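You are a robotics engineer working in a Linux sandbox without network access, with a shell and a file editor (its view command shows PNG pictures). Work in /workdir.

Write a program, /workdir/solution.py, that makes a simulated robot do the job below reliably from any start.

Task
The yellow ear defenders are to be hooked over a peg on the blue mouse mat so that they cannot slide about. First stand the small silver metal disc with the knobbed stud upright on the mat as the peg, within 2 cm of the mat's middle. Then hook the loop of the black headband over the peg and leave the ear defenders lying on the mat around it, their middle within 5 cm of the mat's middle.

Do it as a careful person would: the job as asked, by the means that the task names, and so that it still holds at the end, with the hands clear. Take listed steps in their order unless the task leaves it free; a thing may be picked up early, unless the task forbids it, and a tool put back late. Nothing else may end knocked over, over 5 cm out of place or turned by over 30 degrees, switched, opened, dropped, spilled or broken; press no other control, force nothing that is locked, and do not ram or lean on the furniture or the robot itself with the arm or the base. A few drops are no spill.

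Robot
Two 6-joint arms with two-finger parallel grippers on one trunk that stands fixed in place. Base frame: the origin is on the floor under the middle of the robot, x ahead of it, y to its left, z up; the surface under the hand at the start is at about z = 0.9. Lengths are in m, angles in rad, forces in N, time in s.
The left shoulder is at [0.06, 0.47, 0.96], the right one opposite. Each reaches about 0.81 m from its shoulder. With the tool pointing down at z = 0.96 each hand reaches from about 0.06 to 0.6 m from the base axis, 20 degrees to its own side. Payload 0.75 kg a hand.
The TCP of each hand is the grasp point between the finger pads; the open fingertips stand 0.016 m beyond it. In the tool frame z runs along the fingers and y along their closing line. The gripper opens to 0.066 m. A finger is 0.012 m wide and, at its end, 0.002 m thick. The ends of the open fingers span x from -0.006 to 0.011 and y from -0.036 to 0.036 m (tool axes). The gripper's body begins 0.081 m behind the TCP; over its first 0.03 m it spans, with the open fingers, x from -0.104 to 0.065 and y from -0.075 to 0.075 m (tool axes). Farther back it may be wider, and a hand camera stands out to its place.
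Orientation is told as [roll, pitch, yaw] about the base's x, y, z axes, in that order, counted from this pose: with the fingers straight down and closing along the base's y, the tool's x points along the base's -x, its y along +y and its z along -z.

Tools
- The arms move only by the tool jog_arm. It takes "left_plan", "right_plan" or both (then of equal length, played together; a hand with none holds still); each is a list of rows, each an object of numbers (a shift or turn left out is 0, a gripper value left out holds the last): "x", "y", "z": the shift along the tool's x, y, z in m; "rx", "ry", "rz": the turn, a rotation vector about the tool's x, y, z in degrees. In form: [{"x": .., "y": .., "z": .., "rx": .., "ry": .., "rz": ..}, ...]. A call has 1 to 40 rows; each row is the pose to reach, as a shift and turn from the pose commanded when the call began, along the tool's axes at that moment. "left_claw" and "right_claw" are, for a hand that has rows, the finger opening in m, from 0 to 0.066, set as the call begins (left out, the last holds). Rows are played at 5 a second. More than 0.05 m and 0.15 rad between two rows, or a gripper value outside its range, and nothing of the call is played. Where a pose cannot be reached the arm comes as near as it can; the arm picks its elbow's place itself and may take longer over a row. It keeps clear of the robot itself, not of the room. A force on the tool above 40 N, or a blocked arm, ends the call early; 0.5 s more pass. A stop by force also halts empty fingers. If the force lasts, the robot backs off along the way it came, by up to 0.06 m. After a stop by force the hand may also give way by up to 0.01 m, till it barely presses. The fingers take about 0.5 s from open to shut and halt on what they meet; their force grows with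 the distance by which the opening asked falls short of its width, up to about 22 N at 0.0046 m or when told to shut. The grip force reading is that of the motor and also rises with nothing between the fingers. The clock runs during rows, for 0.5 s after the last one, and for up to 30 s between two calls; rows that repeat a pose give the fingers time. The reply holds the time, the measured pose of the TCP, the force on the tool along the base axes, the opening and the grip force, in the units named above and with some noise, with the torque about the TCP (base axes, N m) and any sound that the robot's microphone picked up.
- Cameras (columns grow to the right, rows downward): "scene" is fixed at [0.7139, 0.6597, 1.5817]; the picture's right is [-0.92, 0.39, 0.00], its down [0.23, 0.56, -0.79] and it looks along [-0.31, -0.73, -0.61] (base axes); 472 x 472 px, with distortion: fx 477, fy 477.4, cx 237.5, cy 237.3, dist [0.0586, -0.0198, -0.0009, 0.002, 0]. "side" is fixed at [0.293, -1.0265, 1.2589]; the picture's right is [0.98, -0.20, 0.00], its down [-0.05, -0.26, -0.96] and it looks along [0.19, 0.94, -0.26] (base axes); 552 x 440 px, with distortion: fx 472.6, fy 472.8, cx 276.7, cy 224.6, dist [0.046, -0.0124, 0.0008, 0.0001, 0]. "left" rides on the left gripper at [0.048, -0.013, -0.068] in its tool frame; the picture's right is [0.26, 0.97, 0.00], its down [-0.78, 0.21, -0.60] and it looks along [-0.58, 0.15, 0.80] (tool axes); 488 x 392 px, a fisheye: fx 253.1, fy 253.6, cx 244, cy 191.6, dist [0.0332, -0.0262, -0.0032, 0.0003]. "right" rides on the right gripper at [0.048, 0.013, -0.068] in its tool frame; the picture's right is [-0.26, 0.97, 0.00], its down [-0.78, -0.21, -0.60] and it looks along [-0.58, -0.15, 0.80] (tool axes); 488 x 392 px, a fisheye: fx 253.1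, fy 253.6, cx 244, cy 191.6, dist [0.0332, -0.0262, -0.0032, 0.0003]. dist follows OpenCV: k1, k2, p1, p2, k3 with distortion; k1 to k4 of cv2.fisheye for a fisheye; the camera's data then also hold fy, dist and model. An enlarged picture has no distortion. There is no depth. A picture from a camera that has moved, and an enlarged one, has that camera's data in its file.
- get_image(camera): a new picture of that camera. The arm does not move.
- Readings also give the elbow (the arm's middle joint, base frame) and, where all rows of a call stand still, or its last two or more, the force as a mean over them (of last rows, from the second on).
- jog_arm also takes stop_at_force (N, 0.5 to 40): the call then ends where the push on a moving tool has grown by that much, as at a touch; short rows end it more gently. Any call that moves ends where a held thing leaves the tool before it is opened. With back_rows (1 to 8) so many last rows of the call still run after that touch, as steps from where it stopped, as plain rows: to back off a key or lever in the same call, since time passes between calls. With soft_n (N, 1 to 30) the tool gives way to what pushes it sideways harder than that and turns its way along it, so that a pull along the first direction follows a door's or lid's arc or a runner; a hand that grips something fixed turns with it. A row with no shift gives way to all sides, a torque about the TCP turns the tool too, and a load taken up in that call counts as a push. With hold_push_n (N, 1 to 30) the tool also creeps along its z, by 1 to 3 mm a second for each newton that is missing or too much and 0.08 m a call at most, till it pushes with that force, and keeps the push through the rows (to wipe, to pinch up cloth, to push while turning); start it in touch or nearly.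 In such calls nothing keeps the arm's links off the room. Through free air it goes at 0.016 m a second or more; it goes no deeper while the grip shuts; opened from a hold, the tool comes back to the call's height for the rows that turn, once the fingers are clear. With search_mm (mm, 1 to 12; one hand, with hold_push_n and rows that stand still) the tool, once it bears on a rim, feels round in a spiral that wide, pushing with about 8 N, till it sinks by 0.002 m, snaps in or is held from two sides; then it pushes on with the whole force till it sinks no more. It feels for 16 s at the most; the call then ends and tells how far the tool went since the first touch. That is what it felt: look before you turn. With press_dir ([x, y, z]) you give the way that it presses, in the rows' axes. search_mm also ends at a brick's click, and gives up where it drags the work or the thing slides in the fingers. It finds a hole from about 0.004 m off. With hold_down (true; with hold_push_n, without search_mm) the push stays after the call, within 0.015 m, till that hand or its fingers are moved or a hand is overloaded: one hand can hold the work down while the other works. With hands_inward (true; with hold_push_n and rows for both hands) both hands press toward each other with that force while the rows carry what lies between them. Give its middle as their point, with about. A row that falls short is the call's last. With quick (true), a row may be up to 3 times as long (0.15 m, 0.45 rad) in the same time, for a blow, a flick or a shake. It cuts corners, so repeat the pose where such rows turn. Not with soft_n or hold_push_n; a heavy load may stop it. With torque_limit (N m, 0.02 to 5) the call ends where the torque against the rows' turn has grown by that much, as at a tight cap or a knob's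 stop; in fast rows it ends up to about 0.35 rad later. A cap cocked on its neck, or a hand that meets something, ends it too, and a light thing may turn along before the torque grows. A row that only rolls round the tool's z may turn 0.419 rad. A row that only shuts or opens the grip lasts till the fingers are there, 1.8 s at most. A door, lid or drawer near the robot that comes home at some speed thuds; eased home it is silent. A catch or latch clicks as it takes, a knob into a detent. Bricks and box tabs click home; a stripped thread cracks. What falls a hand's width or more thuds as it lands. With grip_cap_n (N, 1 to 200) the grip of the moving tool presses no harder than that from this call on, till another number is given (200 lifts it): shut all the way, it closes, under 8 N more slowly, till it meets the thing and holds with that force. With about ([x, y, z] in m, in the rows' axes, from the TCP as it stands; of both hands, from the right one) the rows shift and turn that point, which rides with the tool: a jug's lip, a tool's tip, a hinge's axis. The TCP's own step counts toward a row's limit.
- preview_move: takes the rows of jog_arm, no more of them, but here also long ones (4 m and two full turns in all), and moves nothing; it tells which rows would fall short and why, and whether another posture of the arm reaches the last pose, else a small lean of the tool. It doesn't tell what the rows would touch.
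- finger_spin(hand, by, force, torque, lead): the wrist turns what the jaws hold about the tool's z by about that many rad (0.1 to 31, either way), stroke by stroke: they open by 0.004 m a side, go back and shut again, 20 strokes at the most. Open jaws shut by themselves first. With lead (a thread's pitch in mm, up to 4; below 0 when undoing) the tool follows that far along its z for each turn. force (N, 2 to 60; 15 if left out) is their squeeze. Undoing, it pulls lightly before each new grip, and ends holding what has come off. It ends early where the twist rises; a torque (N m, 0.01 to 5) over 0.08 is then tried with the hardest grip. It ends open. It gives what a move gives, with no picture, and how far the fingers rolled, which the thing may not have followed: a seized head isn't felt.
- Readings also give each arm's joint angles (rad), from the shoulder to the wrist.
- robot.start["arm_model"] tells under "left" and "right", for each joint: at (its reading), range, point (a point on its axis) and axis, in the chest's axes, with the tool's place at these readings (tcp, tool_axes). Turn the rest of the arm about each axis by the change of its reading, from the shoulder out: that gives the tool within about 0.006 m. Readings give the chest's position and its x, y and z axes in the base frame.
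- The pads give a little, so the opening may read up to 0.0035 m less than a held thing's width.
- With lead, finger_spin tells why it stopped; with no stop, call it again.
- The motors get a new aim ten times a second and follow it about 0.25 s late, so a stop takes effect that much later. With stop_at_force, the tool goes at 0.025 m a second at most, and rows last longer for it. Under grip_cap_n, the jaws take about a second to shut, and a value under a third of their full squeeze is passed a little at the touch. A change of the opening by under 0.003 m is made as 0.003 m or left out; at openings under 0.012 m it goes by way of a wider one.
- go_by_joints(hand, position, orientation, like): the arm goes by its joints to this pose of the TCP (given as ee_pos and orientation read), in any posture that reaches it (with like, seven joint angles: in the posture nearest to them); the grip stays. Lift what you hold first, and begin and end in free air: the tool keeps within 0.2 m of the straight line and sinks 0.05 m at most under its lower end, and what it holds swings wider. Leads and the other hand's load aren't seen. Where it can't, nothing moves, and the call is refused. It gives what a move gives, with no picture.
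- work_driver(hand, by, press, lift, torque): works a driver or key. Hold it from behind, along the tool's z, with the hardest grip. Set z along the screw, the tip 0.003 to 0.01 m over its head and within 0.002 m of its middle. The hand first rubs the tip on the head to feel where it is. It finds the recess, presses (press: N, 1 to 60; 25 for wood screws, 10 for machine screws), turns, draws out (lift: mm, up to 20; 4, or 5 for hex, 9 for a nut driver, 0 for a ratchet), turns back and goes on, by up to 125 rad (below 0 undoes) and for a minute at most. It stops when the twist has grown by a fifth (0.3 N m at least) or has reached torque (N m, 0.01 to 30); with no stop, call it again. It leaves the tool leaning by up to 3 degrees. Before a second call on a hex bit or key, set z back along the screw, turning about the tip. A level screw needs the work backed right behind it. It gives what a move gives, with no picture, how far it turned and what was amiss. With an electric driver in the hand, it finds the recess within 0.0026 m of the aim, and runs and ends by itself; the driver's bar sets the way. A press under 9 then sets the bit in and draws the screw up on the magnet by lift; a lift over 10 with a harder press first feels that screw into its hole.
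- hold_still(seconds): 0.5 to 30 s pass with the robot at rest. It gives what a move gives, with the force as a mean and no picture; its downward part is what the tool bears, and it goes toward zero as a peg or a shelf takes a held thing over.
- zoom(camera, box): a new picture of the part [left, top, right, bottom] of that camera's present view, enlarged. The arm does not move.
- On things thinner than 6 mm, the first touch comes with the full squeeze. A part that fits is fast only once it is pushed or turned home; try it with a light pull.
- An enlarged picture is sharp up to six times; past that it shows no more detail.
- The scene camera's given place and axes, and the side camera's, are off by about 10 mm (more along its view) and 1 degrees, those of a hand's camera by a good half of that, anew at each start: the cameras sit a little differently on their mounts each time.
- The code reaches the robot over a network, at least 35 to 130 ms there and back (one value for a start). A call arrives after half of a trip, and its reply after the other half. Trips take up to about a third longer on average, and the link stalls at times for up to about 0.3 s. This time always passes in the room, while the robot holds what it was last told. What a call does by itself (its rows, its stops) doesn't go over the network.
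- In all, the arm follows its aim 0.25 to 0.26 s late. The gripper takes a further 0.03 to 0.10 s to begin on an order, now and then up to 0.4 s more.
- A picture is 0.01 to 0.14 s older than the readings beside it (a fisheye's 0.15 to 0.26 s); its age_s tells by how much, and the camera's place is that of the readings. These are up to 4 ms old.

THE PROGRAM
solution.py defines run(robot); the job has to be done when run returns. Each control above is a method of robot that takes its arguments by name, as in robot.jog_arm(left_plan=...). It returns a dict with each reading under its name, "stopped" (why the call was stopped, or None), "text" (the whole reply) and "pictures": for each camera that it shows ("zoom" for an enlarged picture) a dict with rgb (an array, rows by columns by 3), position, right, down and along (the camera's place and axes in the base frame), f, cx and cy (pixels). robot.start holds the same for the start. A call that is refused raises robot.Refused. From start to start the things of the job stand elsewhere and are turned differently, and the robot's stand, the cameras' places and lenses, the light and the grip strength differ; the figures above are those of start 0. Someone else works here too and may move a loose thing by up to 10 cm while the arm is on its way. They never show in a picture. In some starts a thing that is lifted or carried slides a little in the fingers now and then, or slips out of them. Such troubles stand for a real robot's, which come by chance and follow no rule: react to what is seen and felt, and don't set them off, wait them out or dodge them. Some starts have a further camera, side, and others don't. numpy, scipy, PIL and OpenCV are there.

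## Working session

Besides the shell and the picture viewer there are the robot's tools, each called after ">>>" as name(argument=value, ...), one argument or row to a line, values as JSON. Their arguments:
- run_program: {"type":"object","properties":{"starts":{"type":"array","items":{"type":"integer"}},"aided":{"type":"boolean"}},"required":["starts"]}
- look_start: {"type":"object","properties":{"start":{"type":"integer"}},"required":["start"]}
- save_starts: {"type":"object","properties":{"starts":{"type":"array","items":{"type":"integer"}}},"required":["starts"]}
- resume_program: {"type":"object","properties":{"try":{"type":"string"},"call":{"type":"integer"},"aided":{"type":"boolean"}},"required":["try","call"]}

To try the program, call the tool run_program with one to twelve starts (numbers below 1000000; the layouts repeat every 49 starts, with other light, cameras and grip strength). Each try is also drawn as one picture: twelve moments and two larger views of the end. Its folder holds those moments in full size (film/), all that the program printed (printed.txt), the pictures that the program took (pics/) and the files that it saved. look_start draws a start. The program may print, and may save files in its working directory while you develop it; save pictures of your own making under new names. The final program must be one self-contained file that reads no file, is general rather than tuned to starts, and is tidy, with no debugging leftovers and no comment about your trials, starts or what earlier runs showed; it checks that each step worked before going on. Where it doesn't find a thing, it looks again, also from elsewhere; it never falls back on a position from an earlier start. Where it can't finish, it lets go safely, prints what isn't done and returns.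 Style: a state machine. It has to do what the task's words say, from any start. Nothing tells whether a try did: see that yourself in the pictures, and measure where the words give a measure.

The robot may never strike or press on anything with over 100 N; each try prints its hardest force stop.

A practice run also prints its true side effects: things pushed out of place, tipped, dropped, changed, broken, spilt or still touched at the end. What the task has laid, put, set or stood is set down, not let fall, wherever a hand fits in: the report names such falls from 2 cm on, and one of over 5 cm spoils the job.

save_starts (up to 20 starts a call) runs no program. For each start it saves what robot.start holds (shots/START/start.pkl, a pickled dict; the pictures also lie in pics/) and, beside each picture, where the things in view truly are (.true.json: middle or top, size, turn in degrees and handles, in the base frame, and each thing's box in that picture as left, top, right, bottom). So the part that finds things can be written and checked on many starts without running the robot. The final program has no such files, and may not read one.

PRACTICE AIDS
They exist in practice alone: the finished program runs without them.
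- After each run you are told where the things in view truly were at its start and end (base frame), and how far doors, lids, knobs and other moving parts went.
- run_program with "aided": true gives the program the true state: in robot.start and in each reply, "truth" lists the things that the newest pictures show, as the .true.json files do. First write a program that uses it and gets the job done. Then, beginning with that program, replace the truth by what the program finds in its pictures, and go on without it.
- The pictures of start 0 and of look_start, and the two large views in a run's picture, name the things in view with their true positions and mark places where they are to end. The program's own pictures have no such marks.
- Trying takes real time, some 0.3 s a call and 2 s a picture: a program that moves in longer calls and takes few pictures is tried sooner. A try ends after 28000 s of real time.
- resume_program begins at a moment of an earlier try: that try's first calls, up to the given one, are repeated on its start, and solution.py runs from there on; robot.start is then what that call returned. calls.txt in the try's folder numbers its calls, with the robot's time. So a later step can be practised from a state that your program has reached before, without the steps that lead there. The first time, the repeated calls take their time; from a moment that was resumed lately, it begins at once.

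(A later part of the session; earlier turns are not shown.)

```bash
cd /workdir && ls -la . dev src runs && cat src/10_geometry.py src/20_models.py
```

```text
.:
total 48
drwxr-xr-x  8 agent agent 4096 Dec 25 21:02 .
drwxr-xr-x 22 root  root  4096 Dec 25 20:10 ..
drwxr-xr-x  2 agent agent 4096 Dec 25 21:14 dev
-rw-r--r--  1 agent agent  581 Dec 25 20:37 mont.py
drwxr-xr-x  2 agent agent 4096 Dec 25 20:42 pics
drwxr-xr-x 12 agent agent 4096 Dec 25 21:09 runs
drwxr-xr-x 42 agent agent 4096 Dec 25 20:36 shots
-rw-r--r--  1 agent agent 3863 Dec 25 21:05 solution.py
drwxr-xr-x  2 agent agent 4096 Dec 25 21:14 src
drwxr-xr-x  3 agent agent 4096 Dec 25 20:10 start0
-rw-r--r--  1 agent agent  668 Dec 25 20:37 summ.py
-rw-r--r--  1 agent agent 1143 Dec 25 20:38 summ2.py

dev:
total 32728
drwxr-xr-x 2 agent agent     4096 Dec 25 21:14 .
drwxr-xr-x 8 agent agent     4096 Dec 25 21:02 ..
-rw-r--r-- 1 agent agent 33433222 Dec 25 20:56 cal1.pkl
-rw-r--r-- 1 agent agent     3049 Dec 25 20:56 cal1.py
-rw-r--r-- 1 agent agent     1276 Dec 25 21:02 common.py
-rw-r--r-- 1 agent agent     1421 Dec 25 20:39 e1.py
-rw-r--r-- 1 agent agent     1736 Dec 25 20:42 e2.py
-rw-r--r-- 1 agent agent     1194 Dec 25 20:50 e3.py
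-rw-r--r-- 1 agent agent     1179 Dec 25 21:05 e4.py
-rw-r--r-- 1 agent agent      380 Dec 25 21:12 ear.pkl
-rw-r--r-- 1 agent agent     5894 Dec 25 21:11 earfit.py
-rw-r--r-- 1 agent agent     7007 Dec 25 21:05 fing.pkl
-rw-r--r-- 1 agent agent     1058 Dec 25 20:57 fing.py
-rw-r--r-- 1 agent agent     3921 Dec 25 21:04 fing2.py
-rw-r--r-- 1 agent agent     2269 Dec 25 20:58 kin0.py
-rw-r--r-- 1 agent agent     2684 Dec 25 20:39 lib0.py
-rw-r--r-- 1 agent agent     1846 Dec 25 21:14 t_fixed.py
-rw-r--r-- 1 agent agent     1018 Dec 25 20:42 tile.py

runs:
total 48
drwxr-xr-x 12 agent agent 4096 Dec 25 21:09 .
drwxr-xr-x  8 agent agent 4096 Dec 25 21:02 ..
drwxr-xr-x  4 agent agent 4096 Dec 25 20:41 003_start3
drwxr-xr-x  4 agent agent 4096 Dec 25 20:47 004_start4
drwxr-xr-x  4 agent agent 4096 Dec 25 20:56 005_start14
drwxr-xr-x  4 agent agent 4096 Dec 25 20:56 005_start3
drwxr-xr-x  4 agent agent 4096 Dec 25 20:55 005_start30
drwxr-xr-x  4 agent agent 4096 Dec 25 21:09 006_start20
drwxr-xr-x  4 agent agent 4096 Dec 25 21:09 006_start23
drwxr-xr-x  4 agent agent 4096 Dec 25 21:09 006_start27
drwxr-xr-x  4 agent agent 4096 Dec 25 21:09 006_start6
drwxr-xr-x  4 agent agent 4096 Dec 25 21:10 006_start9

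src:
total 40
drwxr-xr-x 2 agent agent 4096 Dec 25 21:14 .
drwxr-xr-x 8 agent agent 4096 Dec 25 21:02 ..
-rw-r--r-- 1 agent agent 2317 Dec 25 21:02 10_geometry.py
-rw-r--r-- 1 agent agent 4421 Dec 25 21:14 20_models.py
-rw-r--r-- 1 agent agent 8596 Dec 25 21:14 30_vision.py
-rw-r--r-- 1 agent agent 7584 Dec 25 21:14 40_search.py
"""Stand the metal peg on the mouse mat, then hook the ear defenders' headband over it.

Things are found by fitting simple solid models to the pictures: coarsely with the fixed
cameras, finely with the camera of the hand that is about to act. A planner picks grips
that the arms can reach and, where no single arm reaches both ends of a carry, a place on
the bench at which the other arm takes over. A state machine runs and checks the steps.
"""
from collections import namedtuple

import cv2
import numpy as np
from scipy.ndimage import map_coordinates
from scipy.spatial.transform import Rotation

BENCH = 0.9
DEG = np.pi / 180


# ---------------------------------------------------------------- poses (4 x 4 matrices)

def wrap(angle):
    return (angle + np.pi) % (2 * np.pi) - np.pi


def shift(x=0.0, y=0.0, z=0.0):
    x, y, z = np.broadcast_arrays(x, y, z)
    pose = np.tile(np.eye(4), x.shape + (1, 1))
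    pose[..., :3, 3] = np.stack([x, y, z], -1)
    return pose


def turn(axis, angle):
    i, j = {"x": (1, 2), "y": (2, 0), "z": (0, 1)}[axis]
    pose = np.tile(np.eye(4), np.shape(angle) + (1, 1))
    pose[..., i, i] = pose[..., j, j] = np.cos(angle)
    pose[..., j, i] = np.sin(angle)
    pose[..., i, j] = -np.sin(angle)
    return pose


def make_pose(rotation, position):
    pose = np.eye(4)
    pose[:3, :3] = rotation.as_matrix()
    pose[:3, 3] = position
    return pose


def nudge(rotvec, offset=(0.0, 0.0, 0.0)):
    return make_pose(Rotation.from_rotvec(rotvec), offset)


def inverse(pose):
    return np.linalg.inv(pose)


def apply(pose, points):
    """Points (n x 3) carried by one pose or by an array of poses."""
    return points @ np.swapaxes(pose[..., :3, :3], -1, -2) + pose[..., None, :3, 3]


def rotvec_of(pose):
    return Rotation.from_matrix(pose[:3, :3]).as_rotvec()


def lying(x, y, yaw, z=BENCH):
    return shift(x, y, z) @ turn("z", yaw)


def yaw_of(pose):
    return np.arctan2(pose[..., 1, 0], pose[..., 0, 0])


def spot(pose):
    return pose[..., :2, 3]


def gap(a, b):
    """Level distance between two poses."""
    return np.linalg.norm(spot(a) - spot(b), axis=-1)


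def circle(radius, z, count=32):
    angles = np.linspace(0, 2 * np.pi, count, endpoint=False)
    return np.c_[radius * np.cos(angles), radius * np.sin(angles), np.full(count, z)]


# ---------------------------------------------------------------- shapes (lists of convex pieces)

YELLOW, BLUE, BLACK, PLAIN = range(4)
Piece = namedtuple("Piece", "points colour part anchor flat")

MAT_HALF = np.array([0.15, 0.10])
MAT_THICKNESS = 0.004
PEG_RADIUS, PEG_HEIGHT, DISC_HEIGHT = 0.025, 0.044, 0.02
BEAKER_RADIUS, BEAKER_HEIGHT = 0.045, 0.11
BAND_RADIUS, BAND_END = 0.0545, 112 * DEG
# The ear defenders' frame lies on the bench under their middle, with y toward the band's crown.
# They rest on the cups and on the band's edge, so the band's own frame is pitched.
BAND_FRAME = shift(0, 0, 0.0327) @ turn("x", -10.2 * DEG) @ shift(0, 0.0372, 0)


def solid(points, colour, part, anchor=None, flat=False):
    points = np.asarray(points, float)
    return Piece(points, colour, part, points.mean(0) if anchor is None else np.asarray(anchor), flat)


def box(xs, ys, zs):
    return np.array([[x, y, z] for x in xs for y in ys for z in zs])


def mat_shape():
    corners = MAT_HALF * [[1, 1], [-1, 1], [-1, -1], [1, -1]]
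    border = np.vstack([np.linspace(corners[k - 1], corners[k], 30, endpoint=False) for k in range(4)])
    return [solid(np.c_[border, np.full(len(border), z)], BLUE, "mat", flat=True) for z in (0, MAT_THICKNESS)]


def peg_shape():
    def drum(part, order, *rings):
        return solid(np.vstack([circle(*ring) for ring in rings]), PLAIN, part, (0, 0, 0.005 * order))

    return [drum("disc", 0, (PEG_RADIUS, 0.0005), (PEG_RADIUS, DISC_HEIGHT - 0.001)),
            drum("face", 1, (PEG_RADIUS - 0.0008, DISC_HEIGHT)),
            drum("neck", 2, (0.005, DISC_HEIGHT), (0.005, 0.034)),
            drum("knob", 3, (0.009, 0.0345), (0.009, PEG_HEIGHT - 0.001)),
            drum("top", 4, (0.0083, PEG_HEIGHT))]


def beaker_shape():
    rim = circle(BEAKER_RADIUS, BEAKER_HEIGHT)
    return [solid(np.vstack([circle(0.04, 0), rim]), PLAIN, "wall", (0, 0, 0)),
            solid(rim, PLAIN, "mouth", (0, 0, 0.005))]


def ears_shape():
    pieces = []
    oval = circle(1.0, 0.0, 28)[:, :2] * [0.05, 0.0406]
    cups = BAND_FRAME @ shift(0, -0.0838, 0)
    cushion = [(0.0127, 0.82), (0.0176, 1.0), (0.0277, 1.0)]
    shell = [(0.0277, 1.0), (0.0364, 0.984), (0.0517, 0.863), (0.0612, 0.467)]
    for side in (-1, 1):
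        for rings, colour, part, anchor in ((cushion, BLACK, "black", 0.02), (shell, YELLOW, f"shell{side}", 0.0354)):
            points = np.vstack([np.c_[np.full(len(oval), side * x), oval * size] for x, size in rings])
            pieces.append(solid(apply(cups, points), colour, part, apply(cups, np.array([[side * anchor, 0, 0]]))[0]))
    section = np.array([(side * depth, height) for side in (-1, 1)
                        for depth, height in ((0.0018, -0.0164), (0.0035, -0.008), (0.0035, 0.008), (0.0018, 0.0164))])
    slices = []
    for angle in np.linspace(-BAND_END, BAND_END, 17):
        taper = 0.45 if np.isclose(abs(angle), BAND_END) else 1.0
        radius = BAND_RADIUS + section[:, 0]
        slices.append(np.c_[0.985 * radius * np.sin(angle), 1.005 * radius * np.cos(angle), taper * section[:, 1]])
    for pair in zip(slices, slices[1:]):
        pieces.append(solid(apply(BAND_FRAME, np.vstack(pair)), BLACK, "black"))
    return pieces


def finger_shape(opening):
    tip = np.vstack([box((-0.0023, 0.0073), (0, 0.002), (0.0183,)),
                     [[0.019, 0, -0.03], [0.018, 0.026, -0.033], [-0.021, 0, -0.035], [-0.01, 0.03, -0.035]]])
    knuckle = np.vstack([box((-0.021, 0.024), (0, 0.033), (-0.035,)), box((-0.033, 0.026), (0, 0.035), (-0.066,))])
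    return [solid((points + [0, opening / 2, 0]) * [1, side, 1], BLACK, "hand")
            for side in (-1, 1) for points in (tip, knuckle)]


MAT, PEG, BEAKER, EARS = mat_shape(), peg_shape(), beaker_shape(), ears_shape()
# In the tool frame: the gripper's body, and the brackets that stand out from it.
HAND_BOXES = [((-0.035, 0.035), (-0.075, 0.075), (-0.115, -0.075)),
              ((-0.04, 0.04), (-0.04, 0.04), (-0.2, -0.115)),
              ((0.035, 0.065), (-0.03, 0.03), (-0.1, -0.06)),
              ((-0.104, -0.035), (-0.03, 0.03), (-0.15, -0.085))]
# The fingertips' outline as the hand's camera sees it: x, distance from the pad, z.
TIP_LINES = np.array([[[0.0142, 0.0187, -0.018], [0.0073, 0.002, 0.0183]],
                      [[0.0073, 0.0, 0.0183], [-0.0023, 0.0, 0.0183]],
                      [[-0.0023, 0.0, 0.0183], [-0.0153, 0.0036, -0.018]]])
```

```bash
cd /workdir && cat src/30_vision.py src/40_search.py
```

```text
# ---------------------------------------------------------------- pictures

def ramp(value, low, high):
    return np.clip((value - low) / (high - low), 0.0, 1.0)


def sample(image, uv):
    return map_coordinates(image, [uv[..., 1], uv[..., 0]], order=1, mode="nearest")


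def look_up(image, uv, outside=0):
    column, row = np.moveaxis(np.rint(uv).astype(int), -1, 0)
    height, width = image.shape
    inside = (column >= 0) & (column < width) & (row >= 0) & (row < height)
    return np.where(inside, image[row.clip(0, height - 1), column.clip(0, width - 1)], outside)


class View:
    """A picture with its camera, a map per colour and a mask of what the robot hides."""

    def __init__(self, picture, white=None):
        axes = np.array([picture[name] for name in ("right", "down", "along")]).T
        self.pose = make_pose(Rotation.from_matrix(axes), picture["position"])
        self.focal = np.array([picture["f"], picture.get("fy", picture["f"])])
        self.centre = np.array([picture["cx"], picture["cy"]])
        self.dist = np.asarray(picture.get("dist", np.zeros(5)), float)
        self.fisheye = picture.get("model") == "fisheye"
        rgb = cv2.GaussianBlur(np.asarray(picture["rgb"], np.float32), (0, 0), 0.7)
        self.size = rgb.shape[:2]
        self.white = self.bench_colour(rgb) if white is None else white
        red, green, blue = np.moveaxis(rgb / self.white, -1, 0)
        peak = np.maximum(np.maximum(red, green), blue)
        self.maps = {
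            YELLOW: ramp((np.minimum(red, green) - blue) / (peak + 0.08), 0.12, 0.36) * ramp(peak, 0.15, 0.3),
            BLUE: ramp((blue - red) / (blue + 0.08), 0.18, 0.48) * ramp(blue, 0.15, 0.3),
            BLACK: 1 - ramp(peak, 0.25, 0.6),
            PLAIN: np.log(0.6 * red + 0.4 * green + 0.15),
        }
        self.maps[BLACK] *= 1 - np.maximum(self.maps[YELLOW], self.maps[BLUE])
        self.hidden = np.zeros(self.size, np.uint8)
        if self.fisheye:
            rows, columns = np.indices(self.size)
            self.hidden[np.hypot(columns - self.centre[0], rows - self.centre[1]) > 0.99 * self.focal[0]] = 1

    @staticmethod
    def bench_colour(rgb):
        pixels = rgb[::3, ::3].reshape(-1, 3)
        pale = pixels[pixels.min(1) > 0.62 * pixels.max(1)]
        level = pale.sum(1)
        return np.median(pale[level >= 0.72 * np.percentile(level, 95)], 0) + 1.0

    def pixels(self, points, pose=None):
        """Picture places of points given in the base frame, or in the frame of pose."""
        local = inverse(self.pose) if pose is None else inverse(self.pose) @ pose
        x, y, z = np.moveaxis(points @ local[:3, :3].T + local[:3, 3], -1, 0)
        k = self.dist
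        if self.fisheye:
            radius = np.hypot(x, y) + 1e-12
            angle = np.arctan2(radius, z)
            s = np.minimum(angle, 1.25) ** 2
            scale = angle * (1 + s * (k[0] + s * (k[1] + s * (k[2] + s * k[3])))) / radius
            u, v = x * scale, y * scale
        else:
            x, y = x / np.maximum(z, 0.03), y / np.maximum(z, 0.03)
            s = np.minimum(x * x + y * y, 1.0)
            scale = 1 + s * (k[0] + s * (k[1] + s * k[4]))
            u = x * scale + 2 * k[2] * x * y + k[3] * (s + 2 * x * x)
            v = y * scale + 2 * k[3] * x * y + k[2] * (s + 2 * y * y)
        return np.stack([u, v], -1) * self.focal + self.centre

    def shows(self, uv):
        return look_up(self.hidden, uv, outside=1) == 0

    def scale_at(self, point):
        """Pixels per metre at a point."""
        return self.focal[0] / np.linalg.norm(point - self.pose[:3, 3])

    def hide(self, shape, pose, margin=3):
        mask = (draw(self, shape, pose)[0] > 0).astype(np.uint8)
        self.hidden |= cv2.dilate(mask, np.ones((2 * margin + 1, 2 * margin + 1), np.uint8))


# ---------------------------------------------------------------- fitting models to pictures

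Edges = namedtuple("Edges", "points normals colours")
Fit = namedtuple("Fit", "values covariance score count")


def draw(view, shape, pose):
    """Paints the pieces far to near; gives their numbers per pixel and their rims in that order."""
    eye = (inverse(pose) @ view.pose)[:3, 3]
    numbers = np.zeros(view.size, np.uint8)
    rims = []
    for piece in sorted(shape, key=lambda piece: -np.linalg.norm(piece.anchor - eye)):
        uv = view.pixels(piece.points, pose).clip(-2e4, 2e4)
        rim = slice(None) if piece.flat else cv2.convexHull(uv.astype(np.float32), returnPoints=False)[:, 0]
        rims.append((piece, piece.points[rim], uv[rim]))
        cv2.fillPoly(numbers, [np.rint(uv[rim] * 16).astype(np.int32)], len(rims), shift=4)
    return numbers, rims


def outline(view, shape, pose, spacing=2.5, masked=True):
    """Points along the edges that a shape should show in a picture."""
    numbers, rims = draw(view, shape, pose)
    parts = np.array([""] + [piece.part for piece, _, _ in rims])
    found = []
    for number, (piece, points, uv) in enumerate(rims, 1):
        steps = np.roll(uv, -1, 0) - uv
        lengths = np.linalg.norm(steps, axis=1) + 1e-9
        ends = np.cumsum(lengths)
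        along = np.arange(spacing / 2, ends[-1], max(spacing, ends[-1] / 600))
        k = np.searchsorted(ends, along)
        share = (1 - (ends[k] - along) / lengths[k])[:, None]
        winding = np.sign(np.sum(uv[:, 0] * steps[:, 1] - uv[:, 1] * steps[:, 0]))
        normals = winding * steps[k, ::-1] * [1, -1] / lengths[k, None]
        at = uv[k] + share * steps[k]
        beyond = look_up(numbers, at + 1.8 * normals)
        seen = (look_up(numbers, at - normals) == number) & (beyond < number) & (parts[beyond] != piece.part)
        if masked:
            seen &= view.shows(at + 2 * normals) & view.shows(at - 2 * normals)
        places = points[k] + share * (np.roll(points, -1, 0) - points)[k]
        found.append((places[seen], normals[seen], np.full(seen.sum(), piece.colour)))
    return Edges(*(np.concatenate(column) for column in zip(*found)))


def find_edges(view, uv, edges, reach):
    """For each edge point, how far along its normal the picture has such an edge, and how clearly."""
    steps = np.arange(-reach - 1, reach + 1.1, 0.5)
    line = uv[:, None] + steps[:, None] * edges.normals[:, None]
    fall = np.zeros((len(uv), len(steps) - 4))
    for colour in np.unique(edges.colours):
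        chosen = edges.colours == colour
        profile = sample(view.maps[colour], line[chosen])
        drop = profile[:, :-4] - profile[:, 4:]
        fall[chosen] = np.abs(drop) / 0.07 if colour == PLAIN else drop / 0.25
    steps = steps[2:-2]
    fall *= view.shows(line[:, 2:-2])
    peak = (fall[:, 1:-1] >= fall[:, :-2]) & (fall[:, 1:-1] > fall[:, 2:])
    merit = np.tanh(fall[:, 1:-1] / 2) * (1 - 0.6 * (steps[1:-1] / reach) ** 2) * peak
    best, rows = merit.argmax(1) + 1, np.arange(len(uv))
    before, here, after = (fall[rows, best + k] for k in (-1, 0, 1))
    fraction = np.clip(0.5 * (before - after) / np.minimum(before - 2 * here + after, -1e-6), -0.5, 0.5)
    return steps[best] + 0.5 * fraction, ramp(here, 0.3, 1.0) * (merit.max(1) > 0)


def align(view, edges_at, place, start, mean, covariance, reaches):
    """Finds the values for which the edges, posed by place(values), lie on the picture's edges.

    mean and covariance tell what is known beforehand; the score is the share of edges met.
    """
    values, prior = np.array(start, float), np.linalg.inv(covariance)
    for reach in reaches:
        edges = edges_at(place(values))
        if len(edges.points) < 12:
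            return Fit(values, covariance, 0.0, 0)
        uv = view.pixels(edges.points, place(values))
        offsets, clarity = find_edges(view, uv, edges, reach)
        slopes = np.stack([((view.pixels(edges.points, place(values + step)) - uv) * edges.normals).sum(1)
                           for step in 1e-5 * np.eye(len(values))], 1) / 1e-5
        change = np.zeros(len(values))
        for tolerance in reach * np.array([0.8, 0.5, 0.3, 0.2]):
            misses = offsets - slopes @ change
            weights = clarity / (1 + (misses / max(tolerance, 0.6)) ** 2) ** 2 / max(1.5, 0.6 * reach) ** 2
            normal = slopes.T @ (weights[:, None] * slopes) + prior
            change = np.linalg.solve(normal, slopes.T @ (weights * offsets) + prior @ (mean - values))
        values = values + change
    limit = max(1.3, 0.0012 * view.scale_at(apply(place(values), edges.points).mean(0)))
    met = clarity * (np.abs(offsets - slopes @ change) < limit)
    return Fit(values, np.linalg.inv(normal), float(met.mean()), len(met))


# ---------------------------------------------------------------- finding things without a first guess

WORK_AREA = ((0.18, 0.86), (-0.55, 0.7))


def bench_grid(step, area=WORK_AREA):
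    (x0, x1), (y0, y1) = area
    xs, ys = np.meshgrid(np.arange(x0, x1, step), np.arange(y0, y1, step), indexing="ij")
    return np.stack([xs, ys, np.full(xs.shape, BENCH)], -1)


def colour_patches(view, colour, height, least, step=0.005):
    """The patches of a colour on a level plane, largest first, each as its points."""
    grid = bench_grid(step) + [0, 0, height]
    uv = view.pixels(grid)
    mask = ((look_up(view.maps[colour], uv) > 0.6) & view.shows(uv)).astype(np.uint8)
    mask = cv2.morphologyEx(mask, cv2.MORPH_OPEN, np.ones((2, 2), np.uint8))
    count, labels = cv2.connectedComponents(cv2.dilate(mask, np.ones((13, 13), np.uint8)) if colour == YELLOW else mask)
    patches = [grid[(labels == k) & (mask > 0)][:, :2] for k in range(1, count)]
    return sorted((p for p in patches if len(p) * step ** 2 > least), key=len, reverse=True)


def guess_mat(view):
    """Poses at which a blue patch of about the mat's size lies."""
    guesses = []
    for patch in colour_patches(view, BLUE, MAT_THICKNESS, 0.015)[:4]:
        middle, sides, angle = cv2.minAreaRect(patch.astype(np.float32))
        for quarter in (0, 1):
            slack = MAT_HALF - np.roll(sides, quarter) / 2
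            if slack.min() < -0.025:
                continue
            ways = [(0,) if s < 0.012 else (-s, s) for s in slack]
            base = lying(*middle, (angle + 90 * quarter) * DEG)
            guesses += [base @ shift(dx, dy) for dx in ways[0] for dy in ways[1]]
    return guesses


def paint(view, shape, pose):
    """Which colour each pixel should have; -1 beside the shape."""
    numbers, rims = draw(view, shape, pose)
    return np.array([-1] + [piece.colour for piece, _, _ in rims], np.int8)[numbers]


def guess_ears(view):
    """The poses at which the ear defenders best explain a yellow patch and the black next to it."""
    guesses = []
    for patch in colour_patches(view, YELLOW, 0.05, 0.001)[:2]:
        middle = np.r_[patch.mean(0), BENCH + 0.05]
        around = view.pixels(np.vstack([middle + circle(0.2, z) for z in (-0.05, 0.04)]))
        low = np.clip(around.min(0), 0, np.array(view.size[::-1]) - 2).astype(int)
        window = np.s_[low[1]:max(int(around[:, 1].max()), low[1] + 2), low[0]:max(int(around[:, 0].max()), low[0] + 2)]
        shown = view.hidden[window] == 0
        merits = {YELLOW: (2.0 * view.maps[YELLOW][window] - 0.8) * shown,
                  BLACK: (view.maps[BLACK][window] - 0.6) * shown}
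        span = max(2, int(0.045 * view.scale_at(middle)))
        level = view.pixels(middle + [[0.01, 0, 0], [0, 0.01, 0]]) - view.pixels(middle)
        for yaw in np.arange(0, 360, 15) * DEG:
            pose = lying(*middle[:2], yaw) @ shift(0, 0.045)
            colours = paint(view, EARS, pose)[window]
            total = sum(cv2.matchTemplate(np.pad(merit.astype(np.float32), span), (colours == colour).astype(np.float32),
                                          cv2.TM_CCORR) for colour, merit in merits.items())
            _, merit, _, corner = cv2.minMaxLoc(total)
            move = 0.01 * np.linalg.solve(level.T, np.array(corner, float) - span)
            guesses.append((merit, shift(*move) @ pose))
    return [pose for _, pose in sorted(guesses, key=lambda guess: -guess[0])[:4]]


def guess_round(view, shape, area, floor, count):
    """The places in an area where the edges of an upright round shape are best met."""
    step = max(0.003, 1.6 / view.scale_at(np.r_[np.mean(area, axis=1), BENCH]))
    grid = bench_grid(step, area)
    grid[..., 2] = floor(grid)
    blur = cv2.GaussianBlur(view.maps[PLAIN], (0, 0), 0.8)
    slope = [cv2.Sobel(blur, cv2.CV_32F, *order) / 8 for order in ((1, 0), (0, 1))]
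    merits = np.zeros(grid.shape[:2], np.float32)
    eye = view.pose[:3, 3]
    block = max(4, int(0.12 * (eye[2] - BENCH) / step))
    for i in range(0, grid.shape[0], block):
        for j in range(0, grid.shape[1], block):
            places = grid[i:i + block, j:j + block]
            middle = places.mean((0, 1))
            if not view.shows(view.pixels(places + [0, 0, 0.02])).any():
                continue
            edges = outline(view, shape, shift(*middle), max(2.0, 0.008 * view.scale_at(middle)), masked=False)
            if len(edges.points) < 12:
                continue
            uv = view.pixels(places[..., None, :] + edges.points)
            du, dv = (look_up(part, uv) for part in slope)
            across = np.abs(du * edges.normals[:, 0] + dv * edges.normals[:, 1])
            along = np.abs(du * edges.normals[:, 1] - dv * edges.normals[:, 0])
            seen = view.shows(uv)
            met = np.clip((across - 1.5 * along) / (across + along + 0.012), -0.3, 1.0) * seen
            merits[i:i + block, j:j + block] = met.sum(-1) / np.maximum(seen.sum(-1), 0.6 * len(edges.points))
    peaks = (merits == cv2.dilate(merits, np.ones((9, 9), np.uint8))) & (merits > 0.12)
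    order = np.argsort(-merits[peaks])[:count]
    return [shift(*place) for place in grid[peaks][order]]


def find_mount(view, tool, opening):
    """The hand camera's true pose in the tool frame, from where it sees the two fingertips."""
    shares = np.linspace(0.12, 0.88, 12)[:, None, None]
    lines = (TIP_LINES[:, 0] + shares * (TIP_LINES[:, 1] - TIP_LINES[:, 0]) + [0, opening / 2, 0]).reshape(-1, 3)
    onward = np.tile(TIP_LINES[:, 1] - TIP_LINES[:, 0], (len(shares), 1)) * 0.01
    sides = np.repeat([-1, 1], len(lines))[:, None]
    mirror = np.c_[np.ones(len(sides)), sides, np.ones(len(sides))]
    points, onward = np.tile(lines, (2, 1)) * mirror, np.tile(onward, (2, 1)) * mirror
    heading = view.pixels(points + onward, tool) - view.pixels(points, tool)
    normals = sides * heading[:, ::-1] * [-1, 1] / np.linalg.norm(heading, axis=1, keepdims=True)
    edges = Edges(points, normals, np.full(len(points), BLACK))
    told = inverse(tool) @ view.pose

    def place(values):
        return view.pose @ nudge(values[:3], values[3:]) @ inverse(told)

    aside = np.arange(-0.016, 0.0161, 0.001)
    moves = np.stack(np.meshgrid(aside, aside, np.arange(-0.027, 0.03, 0.003)), -1).reshape(-1, 3)
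    uv = view.pixels(points[::2] + (moves @ told[:3, :3].T)[:, None], tool)
    light = view.maps[PLAIN]
    contrast = np.clip(look_up(light, uv + 3 * normals[::2]) - look_up(light, uv - 3 * normals[::2]), -0.3, 1.0)
    spread = np.diag([0.007] * 3 + [0.005, 0.005, 0.009]) ** 2
    fit = align(view, lambda pose: edges, place, np.r_[0, 0, 0, moves[contrast.mean(1).argmax()]],
                np.zeros(6), spread, (5, 4, 3, 3))
    return told @ inverse(nudge(fit.values[:3], fit.values[3:])), fit.score


def fit_lying(view, shape, guess, pivot, doubt, reaches):
    """Fits a thing that lies level, together with the camera's errors in aim (about pivot) and height.

    doubt is the covariance of x, y, yaw, the three errors in aim and the one in height.
    Gives the thing's pose, the correction of the camera's pose and the fit.
    """
    def thing(values):
        return shift(*values[:2]) @ guess @ turn("z", values[2])

    def correction(values):
        return nudge(values[3:6], pivot + [0, 0, values[6]]) @ shift(*-pivot)

    fit = align(view, lambda pose: outline(view, shape, pose), lambda values: inverse(correction(values)) @ thing(values),
                np.zeros(7), np.zeros(7), doubt, reaches)
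    return thing(fit.values), correction(fit.values), fit
```

```bash
cd /workdir && cat dev/common.py dev/lib0.py dev/e4.py dev/kin0.py dev/t_fixed.py dev/tile.py
```

```text
import sys,pickle,glob,json,os,time
sys.path.insert(0,'/workdir/dev')
from tile import tile
for _f in sorted(glob.glob('/workdir/src/*.py')): exec(compile(open(_f).read(),_f,'exec'))
np.set_printoptions(precision=2,suppress=True,linewidth=200)
def shot(i):
    s=pickle.load(open(f'/workdir/shots/{i}/start.pkl','rb')); T={}
    for f in glob.glob(f'/workdir/shots/{i}/pics/*.true.json'):
        for t in json.load(open(f))['things']: T[t['name']]=t
    return s,T
def tpose(t): return lying(t['centre'][0],t['centre'][1],t['yaw']*DEG,t['foot_top_z'][0])
def toolpose(r,h): return make_pose(Rotation.from_euler('xyz',r[h+'_orientation']),r[h+'_ee_pos'])@turn('y',np.pi)
def bgr(pic,g=0.8,s=1):
    im=(255*(pic['rgb'][:,:,::-1]/255.)**g).astype(np.uint8)
    return cv2.resize(im,None,fx=s,fy=s,interpolation=cv2.INTER_CUBIC) if s!=1 else np.ascontiguousarray(im)
def dots(im,uv,c=(0,0,255),s=1,r=0):
    for u in uv:
        if np.all(np.abs(u)<1e4): cv2.circle(im,(int(round((u[0]+.5)*s-.5)),int(round((u[1]+.5)*s-.5))),r,c,-1)
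    return im
def walk(run):
    L=pickle.load(open(run+'/log.pkl','rb')); last={}
    for tag,r in L:
        last.update(r); d=dict(last); d['pictures']=r.get('pictures',{}); d['T']={t['name']:t for t in d.get('truth',[])}
        yield tag,d
import numpy as np, pickle, time, cv2
from scipy.spatial.transform import Rotation as Rot
R0=np.diag([-1.,1,-1])
def rmat(o): return Rot.from_euler('xyz',o).as_matrix()@R0
def rpy(R): return Rot.from_matrix(R@R0.T).as_euler('xyz')
def Rz(a): return Rot.from_rotvec([0,0,a]).as_matrix()
def tool(yaw,tilt=0,az=0):
    ax=np.array([np.sin(az),-np.cos(az),0.])
    return Rot.from_rotvec(ax*tilt).as_matrix()@Rz(yaw)@R0
class B:
    def __init__(s,robot):
        s.r=robot; s.last=dict(robot.start); s.n=0; s.log=[]; s.truth={}
        s.note(robot.start,'start')
    def note(s,rep,tag):
        s.last.update(rep)
        for t in rep.get('truth',[]) or []: s.truth[t['name']]=t
        s.log.append((tag,{k:v for k,v in rep.items()}))
        return rep
    def save(s): pickle.dump(s.log,open('log.pkl','wb'))
    def pose(s,h): return np.array(s.last[h+'_ee_pos']),rmat(s.last[h+'_orientation'])
    def show(s,h,tag=''):
        l=s.last
        print(tag,'t',l['time'],l[h+'_ee_pos'],np.round(np.degrees(l[h+'_orientation']),1),'F',l[h+'_wrist_force'],'T',l[h+'_wrist_torque'],'w',l[h+'_grip_width'],l[h+'_gripper_force'],l.get('stopped'))
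    def move(s,h,p,R=None,claw=None,step=0.03,astep=0.12,tag='',hold=0,**kw):
        p0,Ra=s.pose(h)
        R=Ra if R is None else R
        d=Ra.T@(np.array(p)-p0); rv=Rot.from_matrix(Ra.T@R).as_rotvec()
        n=int(min(40-hold,max(1,np.ceil(max(np.linalg.norm(d)/step,np.linalg.norm(rv)/astep)))))
        rows=[dict(zip(['x','y','z','rx','ry','rz'],map(float,np.r_[d*k/n,np.degrees(rv)*k/n]))) for k in range(1,n+1)]
        rows+= [rows[-1]]*hold
        a={h+'_plan':rows}
        if claw is not None: a[h+'_claw']=claw
        rep=s.note(s.r.jog_arm(**a,**kw),tag); s.show(h,tag); return rep
    def grip(s,h,w,n=4,tag='grip',**kw):
        rep=s.note(s.r.jog_arm(**{h+'_plan':[{'x':0.}]*n,h+'_claw':w},**kw),tag); s.show(h,tag); return rep
    def img(s,c,tag=''): return s.note(s.r.get_image(camera=c),tag)
    def zoom(s,c,box,tag=''): return s.note(s.r.zoom(camera=c,box=[int(b) for b in box]),tag)
def project(pic,P):
    M=np.array([pic['right'],pic['down'],pic['along']]); X=(np.atleast_2d(P)-pic['position'])@M.T
    d=pic.get('dist'); fy=pic.get('fy',pic['f'])
    if pic.get('model')=='fisheye':
        r=np.hypot(X[:,0],X[:,1])+1e-12; t=np.arctan2(r,X[:,2]); t2=t*t
        td=t*(1+t2*(d[0]+t2*(d[1]+t2*(d[2]+t2*d[3])))); u=X[:,0]/r*td; v=X[:,1]/r*td
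    else:
        u=X[:,0]/X[:,2]; v=X[:,1]/X[:,2]
        if d is not None:
            r2=u*u+v*v; k=1+r2*(d[0]+r2*(d[1]+r2*d[4]))
            u,v=u*k+2*d[2]*u*v+d[3]*(r2+2*u*u), v*k+d[2]*(r2+2*v*v)+2*d[3]*u*v
    return np.c_[pic['cx']+pic['f']*u,pic['cy']+fy*v]
def zo(b,cam,P,r=0.13):
    pic=b.r.start['pictures'][cam]; u=project(pic,P)[0]; w=r*pic['f']/np.linalg.norm(P-pic['position'])
    H,W=pic['rgb'].shape[:2]; a=W/H
    x0=np.clip(u[0]-w*a,0,W-2*w*a); y0=np.clip(u[1]-w,0,H-2*w)
    return b.zoom(cam,[x0,y0,x0+2*w*a,y0+2*w],'zoom')
def run(robot):
    b=B(robot); b.show=lambda *a:None; h='left'; S=np.array([0.06,0.47])
    C=lambda n:np.array(b.truth[n]['centre'])
    for cam in('scene','side'): zo(b,cam,C('ear defenders'),0.11); zo(b,cam,C('pull-off dolly'),0.08)
    for k,(y,t,z) in enumerate([(0,0,0.15),(-60,10,0.1),(60,20,0.1),(120,0,0.09),(0,30,0.08)]):
        c=C('ear defenders'); az=np.arctan2(*(c[:2]-S)[::-1]); R=tool(az+np.radians(y),np.radians(t),az)
        p=c+[0,0,z]+R[:,0]*0.04; r=np.linalg.norm(p[:2]-S); p[:2]=S+(p[:2]-S)*min(1,(0.5+0.003*t)/r)
        b.move(h,p,R,hold=2); b.img(h,'ear')
    for k,(y,t,z) in enumerate([(0,20,0.12),(0,20,0.06)]):
        c=C('pull-off dolly'); az=np.arctan2(*(c[:2]-S)[::-1]); R=tool(az+np.radians(y),np.radians(t),az)
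        p=c-R[:,2]*z; r=np.linalg.norm(p[:2]-S); p[:2]=S+(p[:2]-S)*min(1,(0.52+0.003*t)/r)
        b.move(h,p,R,hold=2); b.img(h,'peg')
    b.save()
import sys,pickle,glob,numpy as np
sys.path.insert(0,'dev')
from lib0 import *
np.set_printoptions(precision=1,suppress=True,linewidth=200)
J=[0,1,3,4,5,6]
class Arm:
    def __init__(s,start,h):
        m=start['arm_model'][h]; s.at=np.array(m['at'])[J]; s.pt=np.array(m['point'])[J]+start['chest position']; s.ax=np.array(m['axis'])[J]; s.ax/=np.linalg.norm(s.ax,axis=1)[:,None]
        s.tcp=np.array(m['tcp'])+start['chest position']; s.R=Rot.from_matrix(np.array(m['tool_axes']).T).as_matrix()
    def fk(s,q):
        R=np.eye(3); t=np.zeros(3); P=[];A=[]
        for j in range(6):
            P.append(R@s.pt[j]+t); A.append(R@s.ax[j])
            Q=Rot.from_rotvec(s.ax[j]*(q[j]-s.at[j])).as_matrix(); t=t+R@(s.pt[j]-Q@s.pt[j]); R=R@Q
        return R@s.tcp+t,R@s.R,np.array(P),np.array(A)
    def ik(s,p,R,q):
        q=np.array(q)
        for _ in range(30):
            p0,R0_,P,A=s.fk(q); Jm=np.vstack([np.cross(A,p0-P).T,A.T]); e=np.r_[p-p0,Rot.from_matrix(R@R0_.T).as_rotvec()]
            q=q+np.linalg.lstsq(Jm,e,rcond=1e-4)[0]
        return q
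if __name__=='__main__':
  for run in sorted(glob.glob('runs/005_*'))[:3]:
    L=pickle.load(open(run+'/log.pkl','rb')); st=L[0][1]; A={h:Arm(st,h) for h in('left','right')}; last=dict(st); print(run)
    fe=[]
    for k,(tag,r) in enumerate(L):
        prev=dict(last); last.update(r)
        if isinstance(tag,tuple):
            _,h,p,R=tag; r2=L[k+1][1]; q=np.array(r2[h+'_joint angles'])[J]; q1=np.array(r[h+'_joint angles'])[J]; q0=np.array(prev[h+'_joint angles'])[J]
            qc=A[h].ik(p,R,q); pf,Rf,_,_=A[h].fk(q); pic=L[k+2][1]['pictures'][h]; Rt=rmat(r2[h+'_orientation'])
            fe.append(np.r_[(pf-r2[h+'_ee_pos'])*1000,(pic['position']-r2[h+'_ee_pos'])@Rt*1000])
            if run[-2:]!='30' or h=='left': print(h[0],'dq',((qc-q0)*1000).astype(int),'err',((q-qc)*1000).round().astype(int),'settle',((q-q1)*1000).round().astype(int),'q',q[1:3].round(1))
    print(np.mean(fe,0),np.std(fe,0))
  print(A['left'].fk(np.zeros(6))[0]*1000,A['left'].fk(np.zeros(6))[1],A['left'].fk(np.zeros(6))[2]*1000,A['left'].fk(np.zeros(6))[3],sep='\n')
  print(A['right'].fk(np.zeros(6))[0]*1000,A['right'].fk(np.zeros(6))[1],A['right'].fk(np.zeros(6))[2]*1000,A['right'].fk(np.zeros(6))[3],sep='\n')
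from common import *
def doubt(xy,yaw,aim,h): return np.diag([xy,xy,yaw,aim,aim,aim,h])**2
flat=lambda g:BENCH
for i in range(int(sys.argv[1]),int(sys.argv[2])):
    s,T=shot(i)
    for cam in('scene','side'):
        t0=time.time(); v=View(s['pictures'][cam]); out=f'{i:2d}{cam[:2]}'
        def err(p,n,sym=360): 
            t=tpose(T[n]); return '%3d %3d %3d'%(*((spot(p)-spot(t))*1000),wrap((yaw_of(p)-yaw_of(t))*360/sym)*sym/360/DEG)
        fs=sorted([fit_lying(v,MAT,g,v.pose[:3,3],doubt(0.03,0.1,0.012,0.012),(14,10,6,4,3,3)) for g in guess_mat(v)],key=lambda f:-f[2].score)
        if fs:
            p,c,f=fs[0]; out+=f' mat {err(p,"mouse mat",180)} s{f.score:.2f}/{fs[1][2].score if len(fs)>1 else 0:.2f}'
            if f.score>0.6: v.pose=c@v.pose
            matp=p
        else: out+=' mat none'
        t1=time.time()
        fs=sorted([fit_lying(v,EARS,g,v.pose[:3,3],doubt(0.03,0.3,0.002,0.005),(7,5,4,3,3)) for g in guess_ears(v)],key=lambda f:-f[2].score)
        if fs:
            p,c,f=fs[0]; out+=f' | ear {err(p,"ear defenders")} s{f.score:.2f} n{f.count}'; v.hide(EARS,p,2)
        else: out+=' | ear none'
        t2=time.time()
        for sh,n in((PEG,'pull-off dolly'),(BEAKER,'gravel cup')):
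            fs=sorted([fit_lying(v,sh,g,v.pose[:3,3],doubt(0.01,0.001,0.001,0.003),(3,2,2))+(k,) for k,g in enumerate(guess_round(v,sh,WORK_AREA,flat,8))],key=lambda f:-f[2].score)
            fs=[f for f in fs if f[2].count>15]
            ok=[k for k,f in enumerate(fs) if n in T and gap(f[0],tpose(T[n]))<0.06]; bad=[f for k,f in enumerate(fs) if k not in ok]
            out+=f' | {n[:4]} '+(f'{err(fs[ok[0]][0],n)[:7]} s{fs[ok[0]][2].score:.2f} r{fs[ok[0]][3]}' if ok else '      none      ')+(f' bad{bad[0][2].score:.2f}' if bad else '')
        print(out,'| %.1f %.1f %.1f'%(t1-t0,t2-t1,time.time()-t2),flush=True)
import sys,cv2,numpy as np
def tile(ims,cols,out,size=None,labels=None):
    if size is None: size=(max(i.shape[1] for i in ims),max(i.shape[0] for i in ims))
    cs=[]
    for k,i in enumerate(ims):
        if i.ndim==2: i=cv2.cvtColor(i,cv2.COLOR_GRAY2BGR)
        s=min(size[0]/i.shape[1],size[1]/i.shape[0]); 
        if abs(s-1)>1e-6: i=cv2.resize(i,(int(i.shape[1]*s),int(i.shape[0]*s)),interpolation=cv2.INTER_AREA if s<1 else cv2.INTER_CUBIC)
        c=np.zeros((size[1],size[0],3),np.uint8); c[:i.shape[0],:i.shape[1]]=i
        if labels: cv2.putText(c,str(labels[k]),(3,14),0,0.45,(0,0,255),1)
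        cs.append(c)
    while len(cs)%cols: cs.append(cs[0]*0)
    cv2.imwrite(out,np.vstack([np.hstack(cs[r:r+cols]) for r in range(0,len(cs),cols)]))
if __name__=='__main__':
    cols=int(sys.argv[1]); w=int(sys.argv[2]); fs=sys.argv[3:]
    ims=[cv2.imread(f) for f in fs]
    h=int(w*max(i.shape[0]/i.shape[1] for i in ims))
    tile(ims,cols,'/workdir/pics/t.png',(w,h),[f.split('/')[-1][:-4] for f in fs])
```

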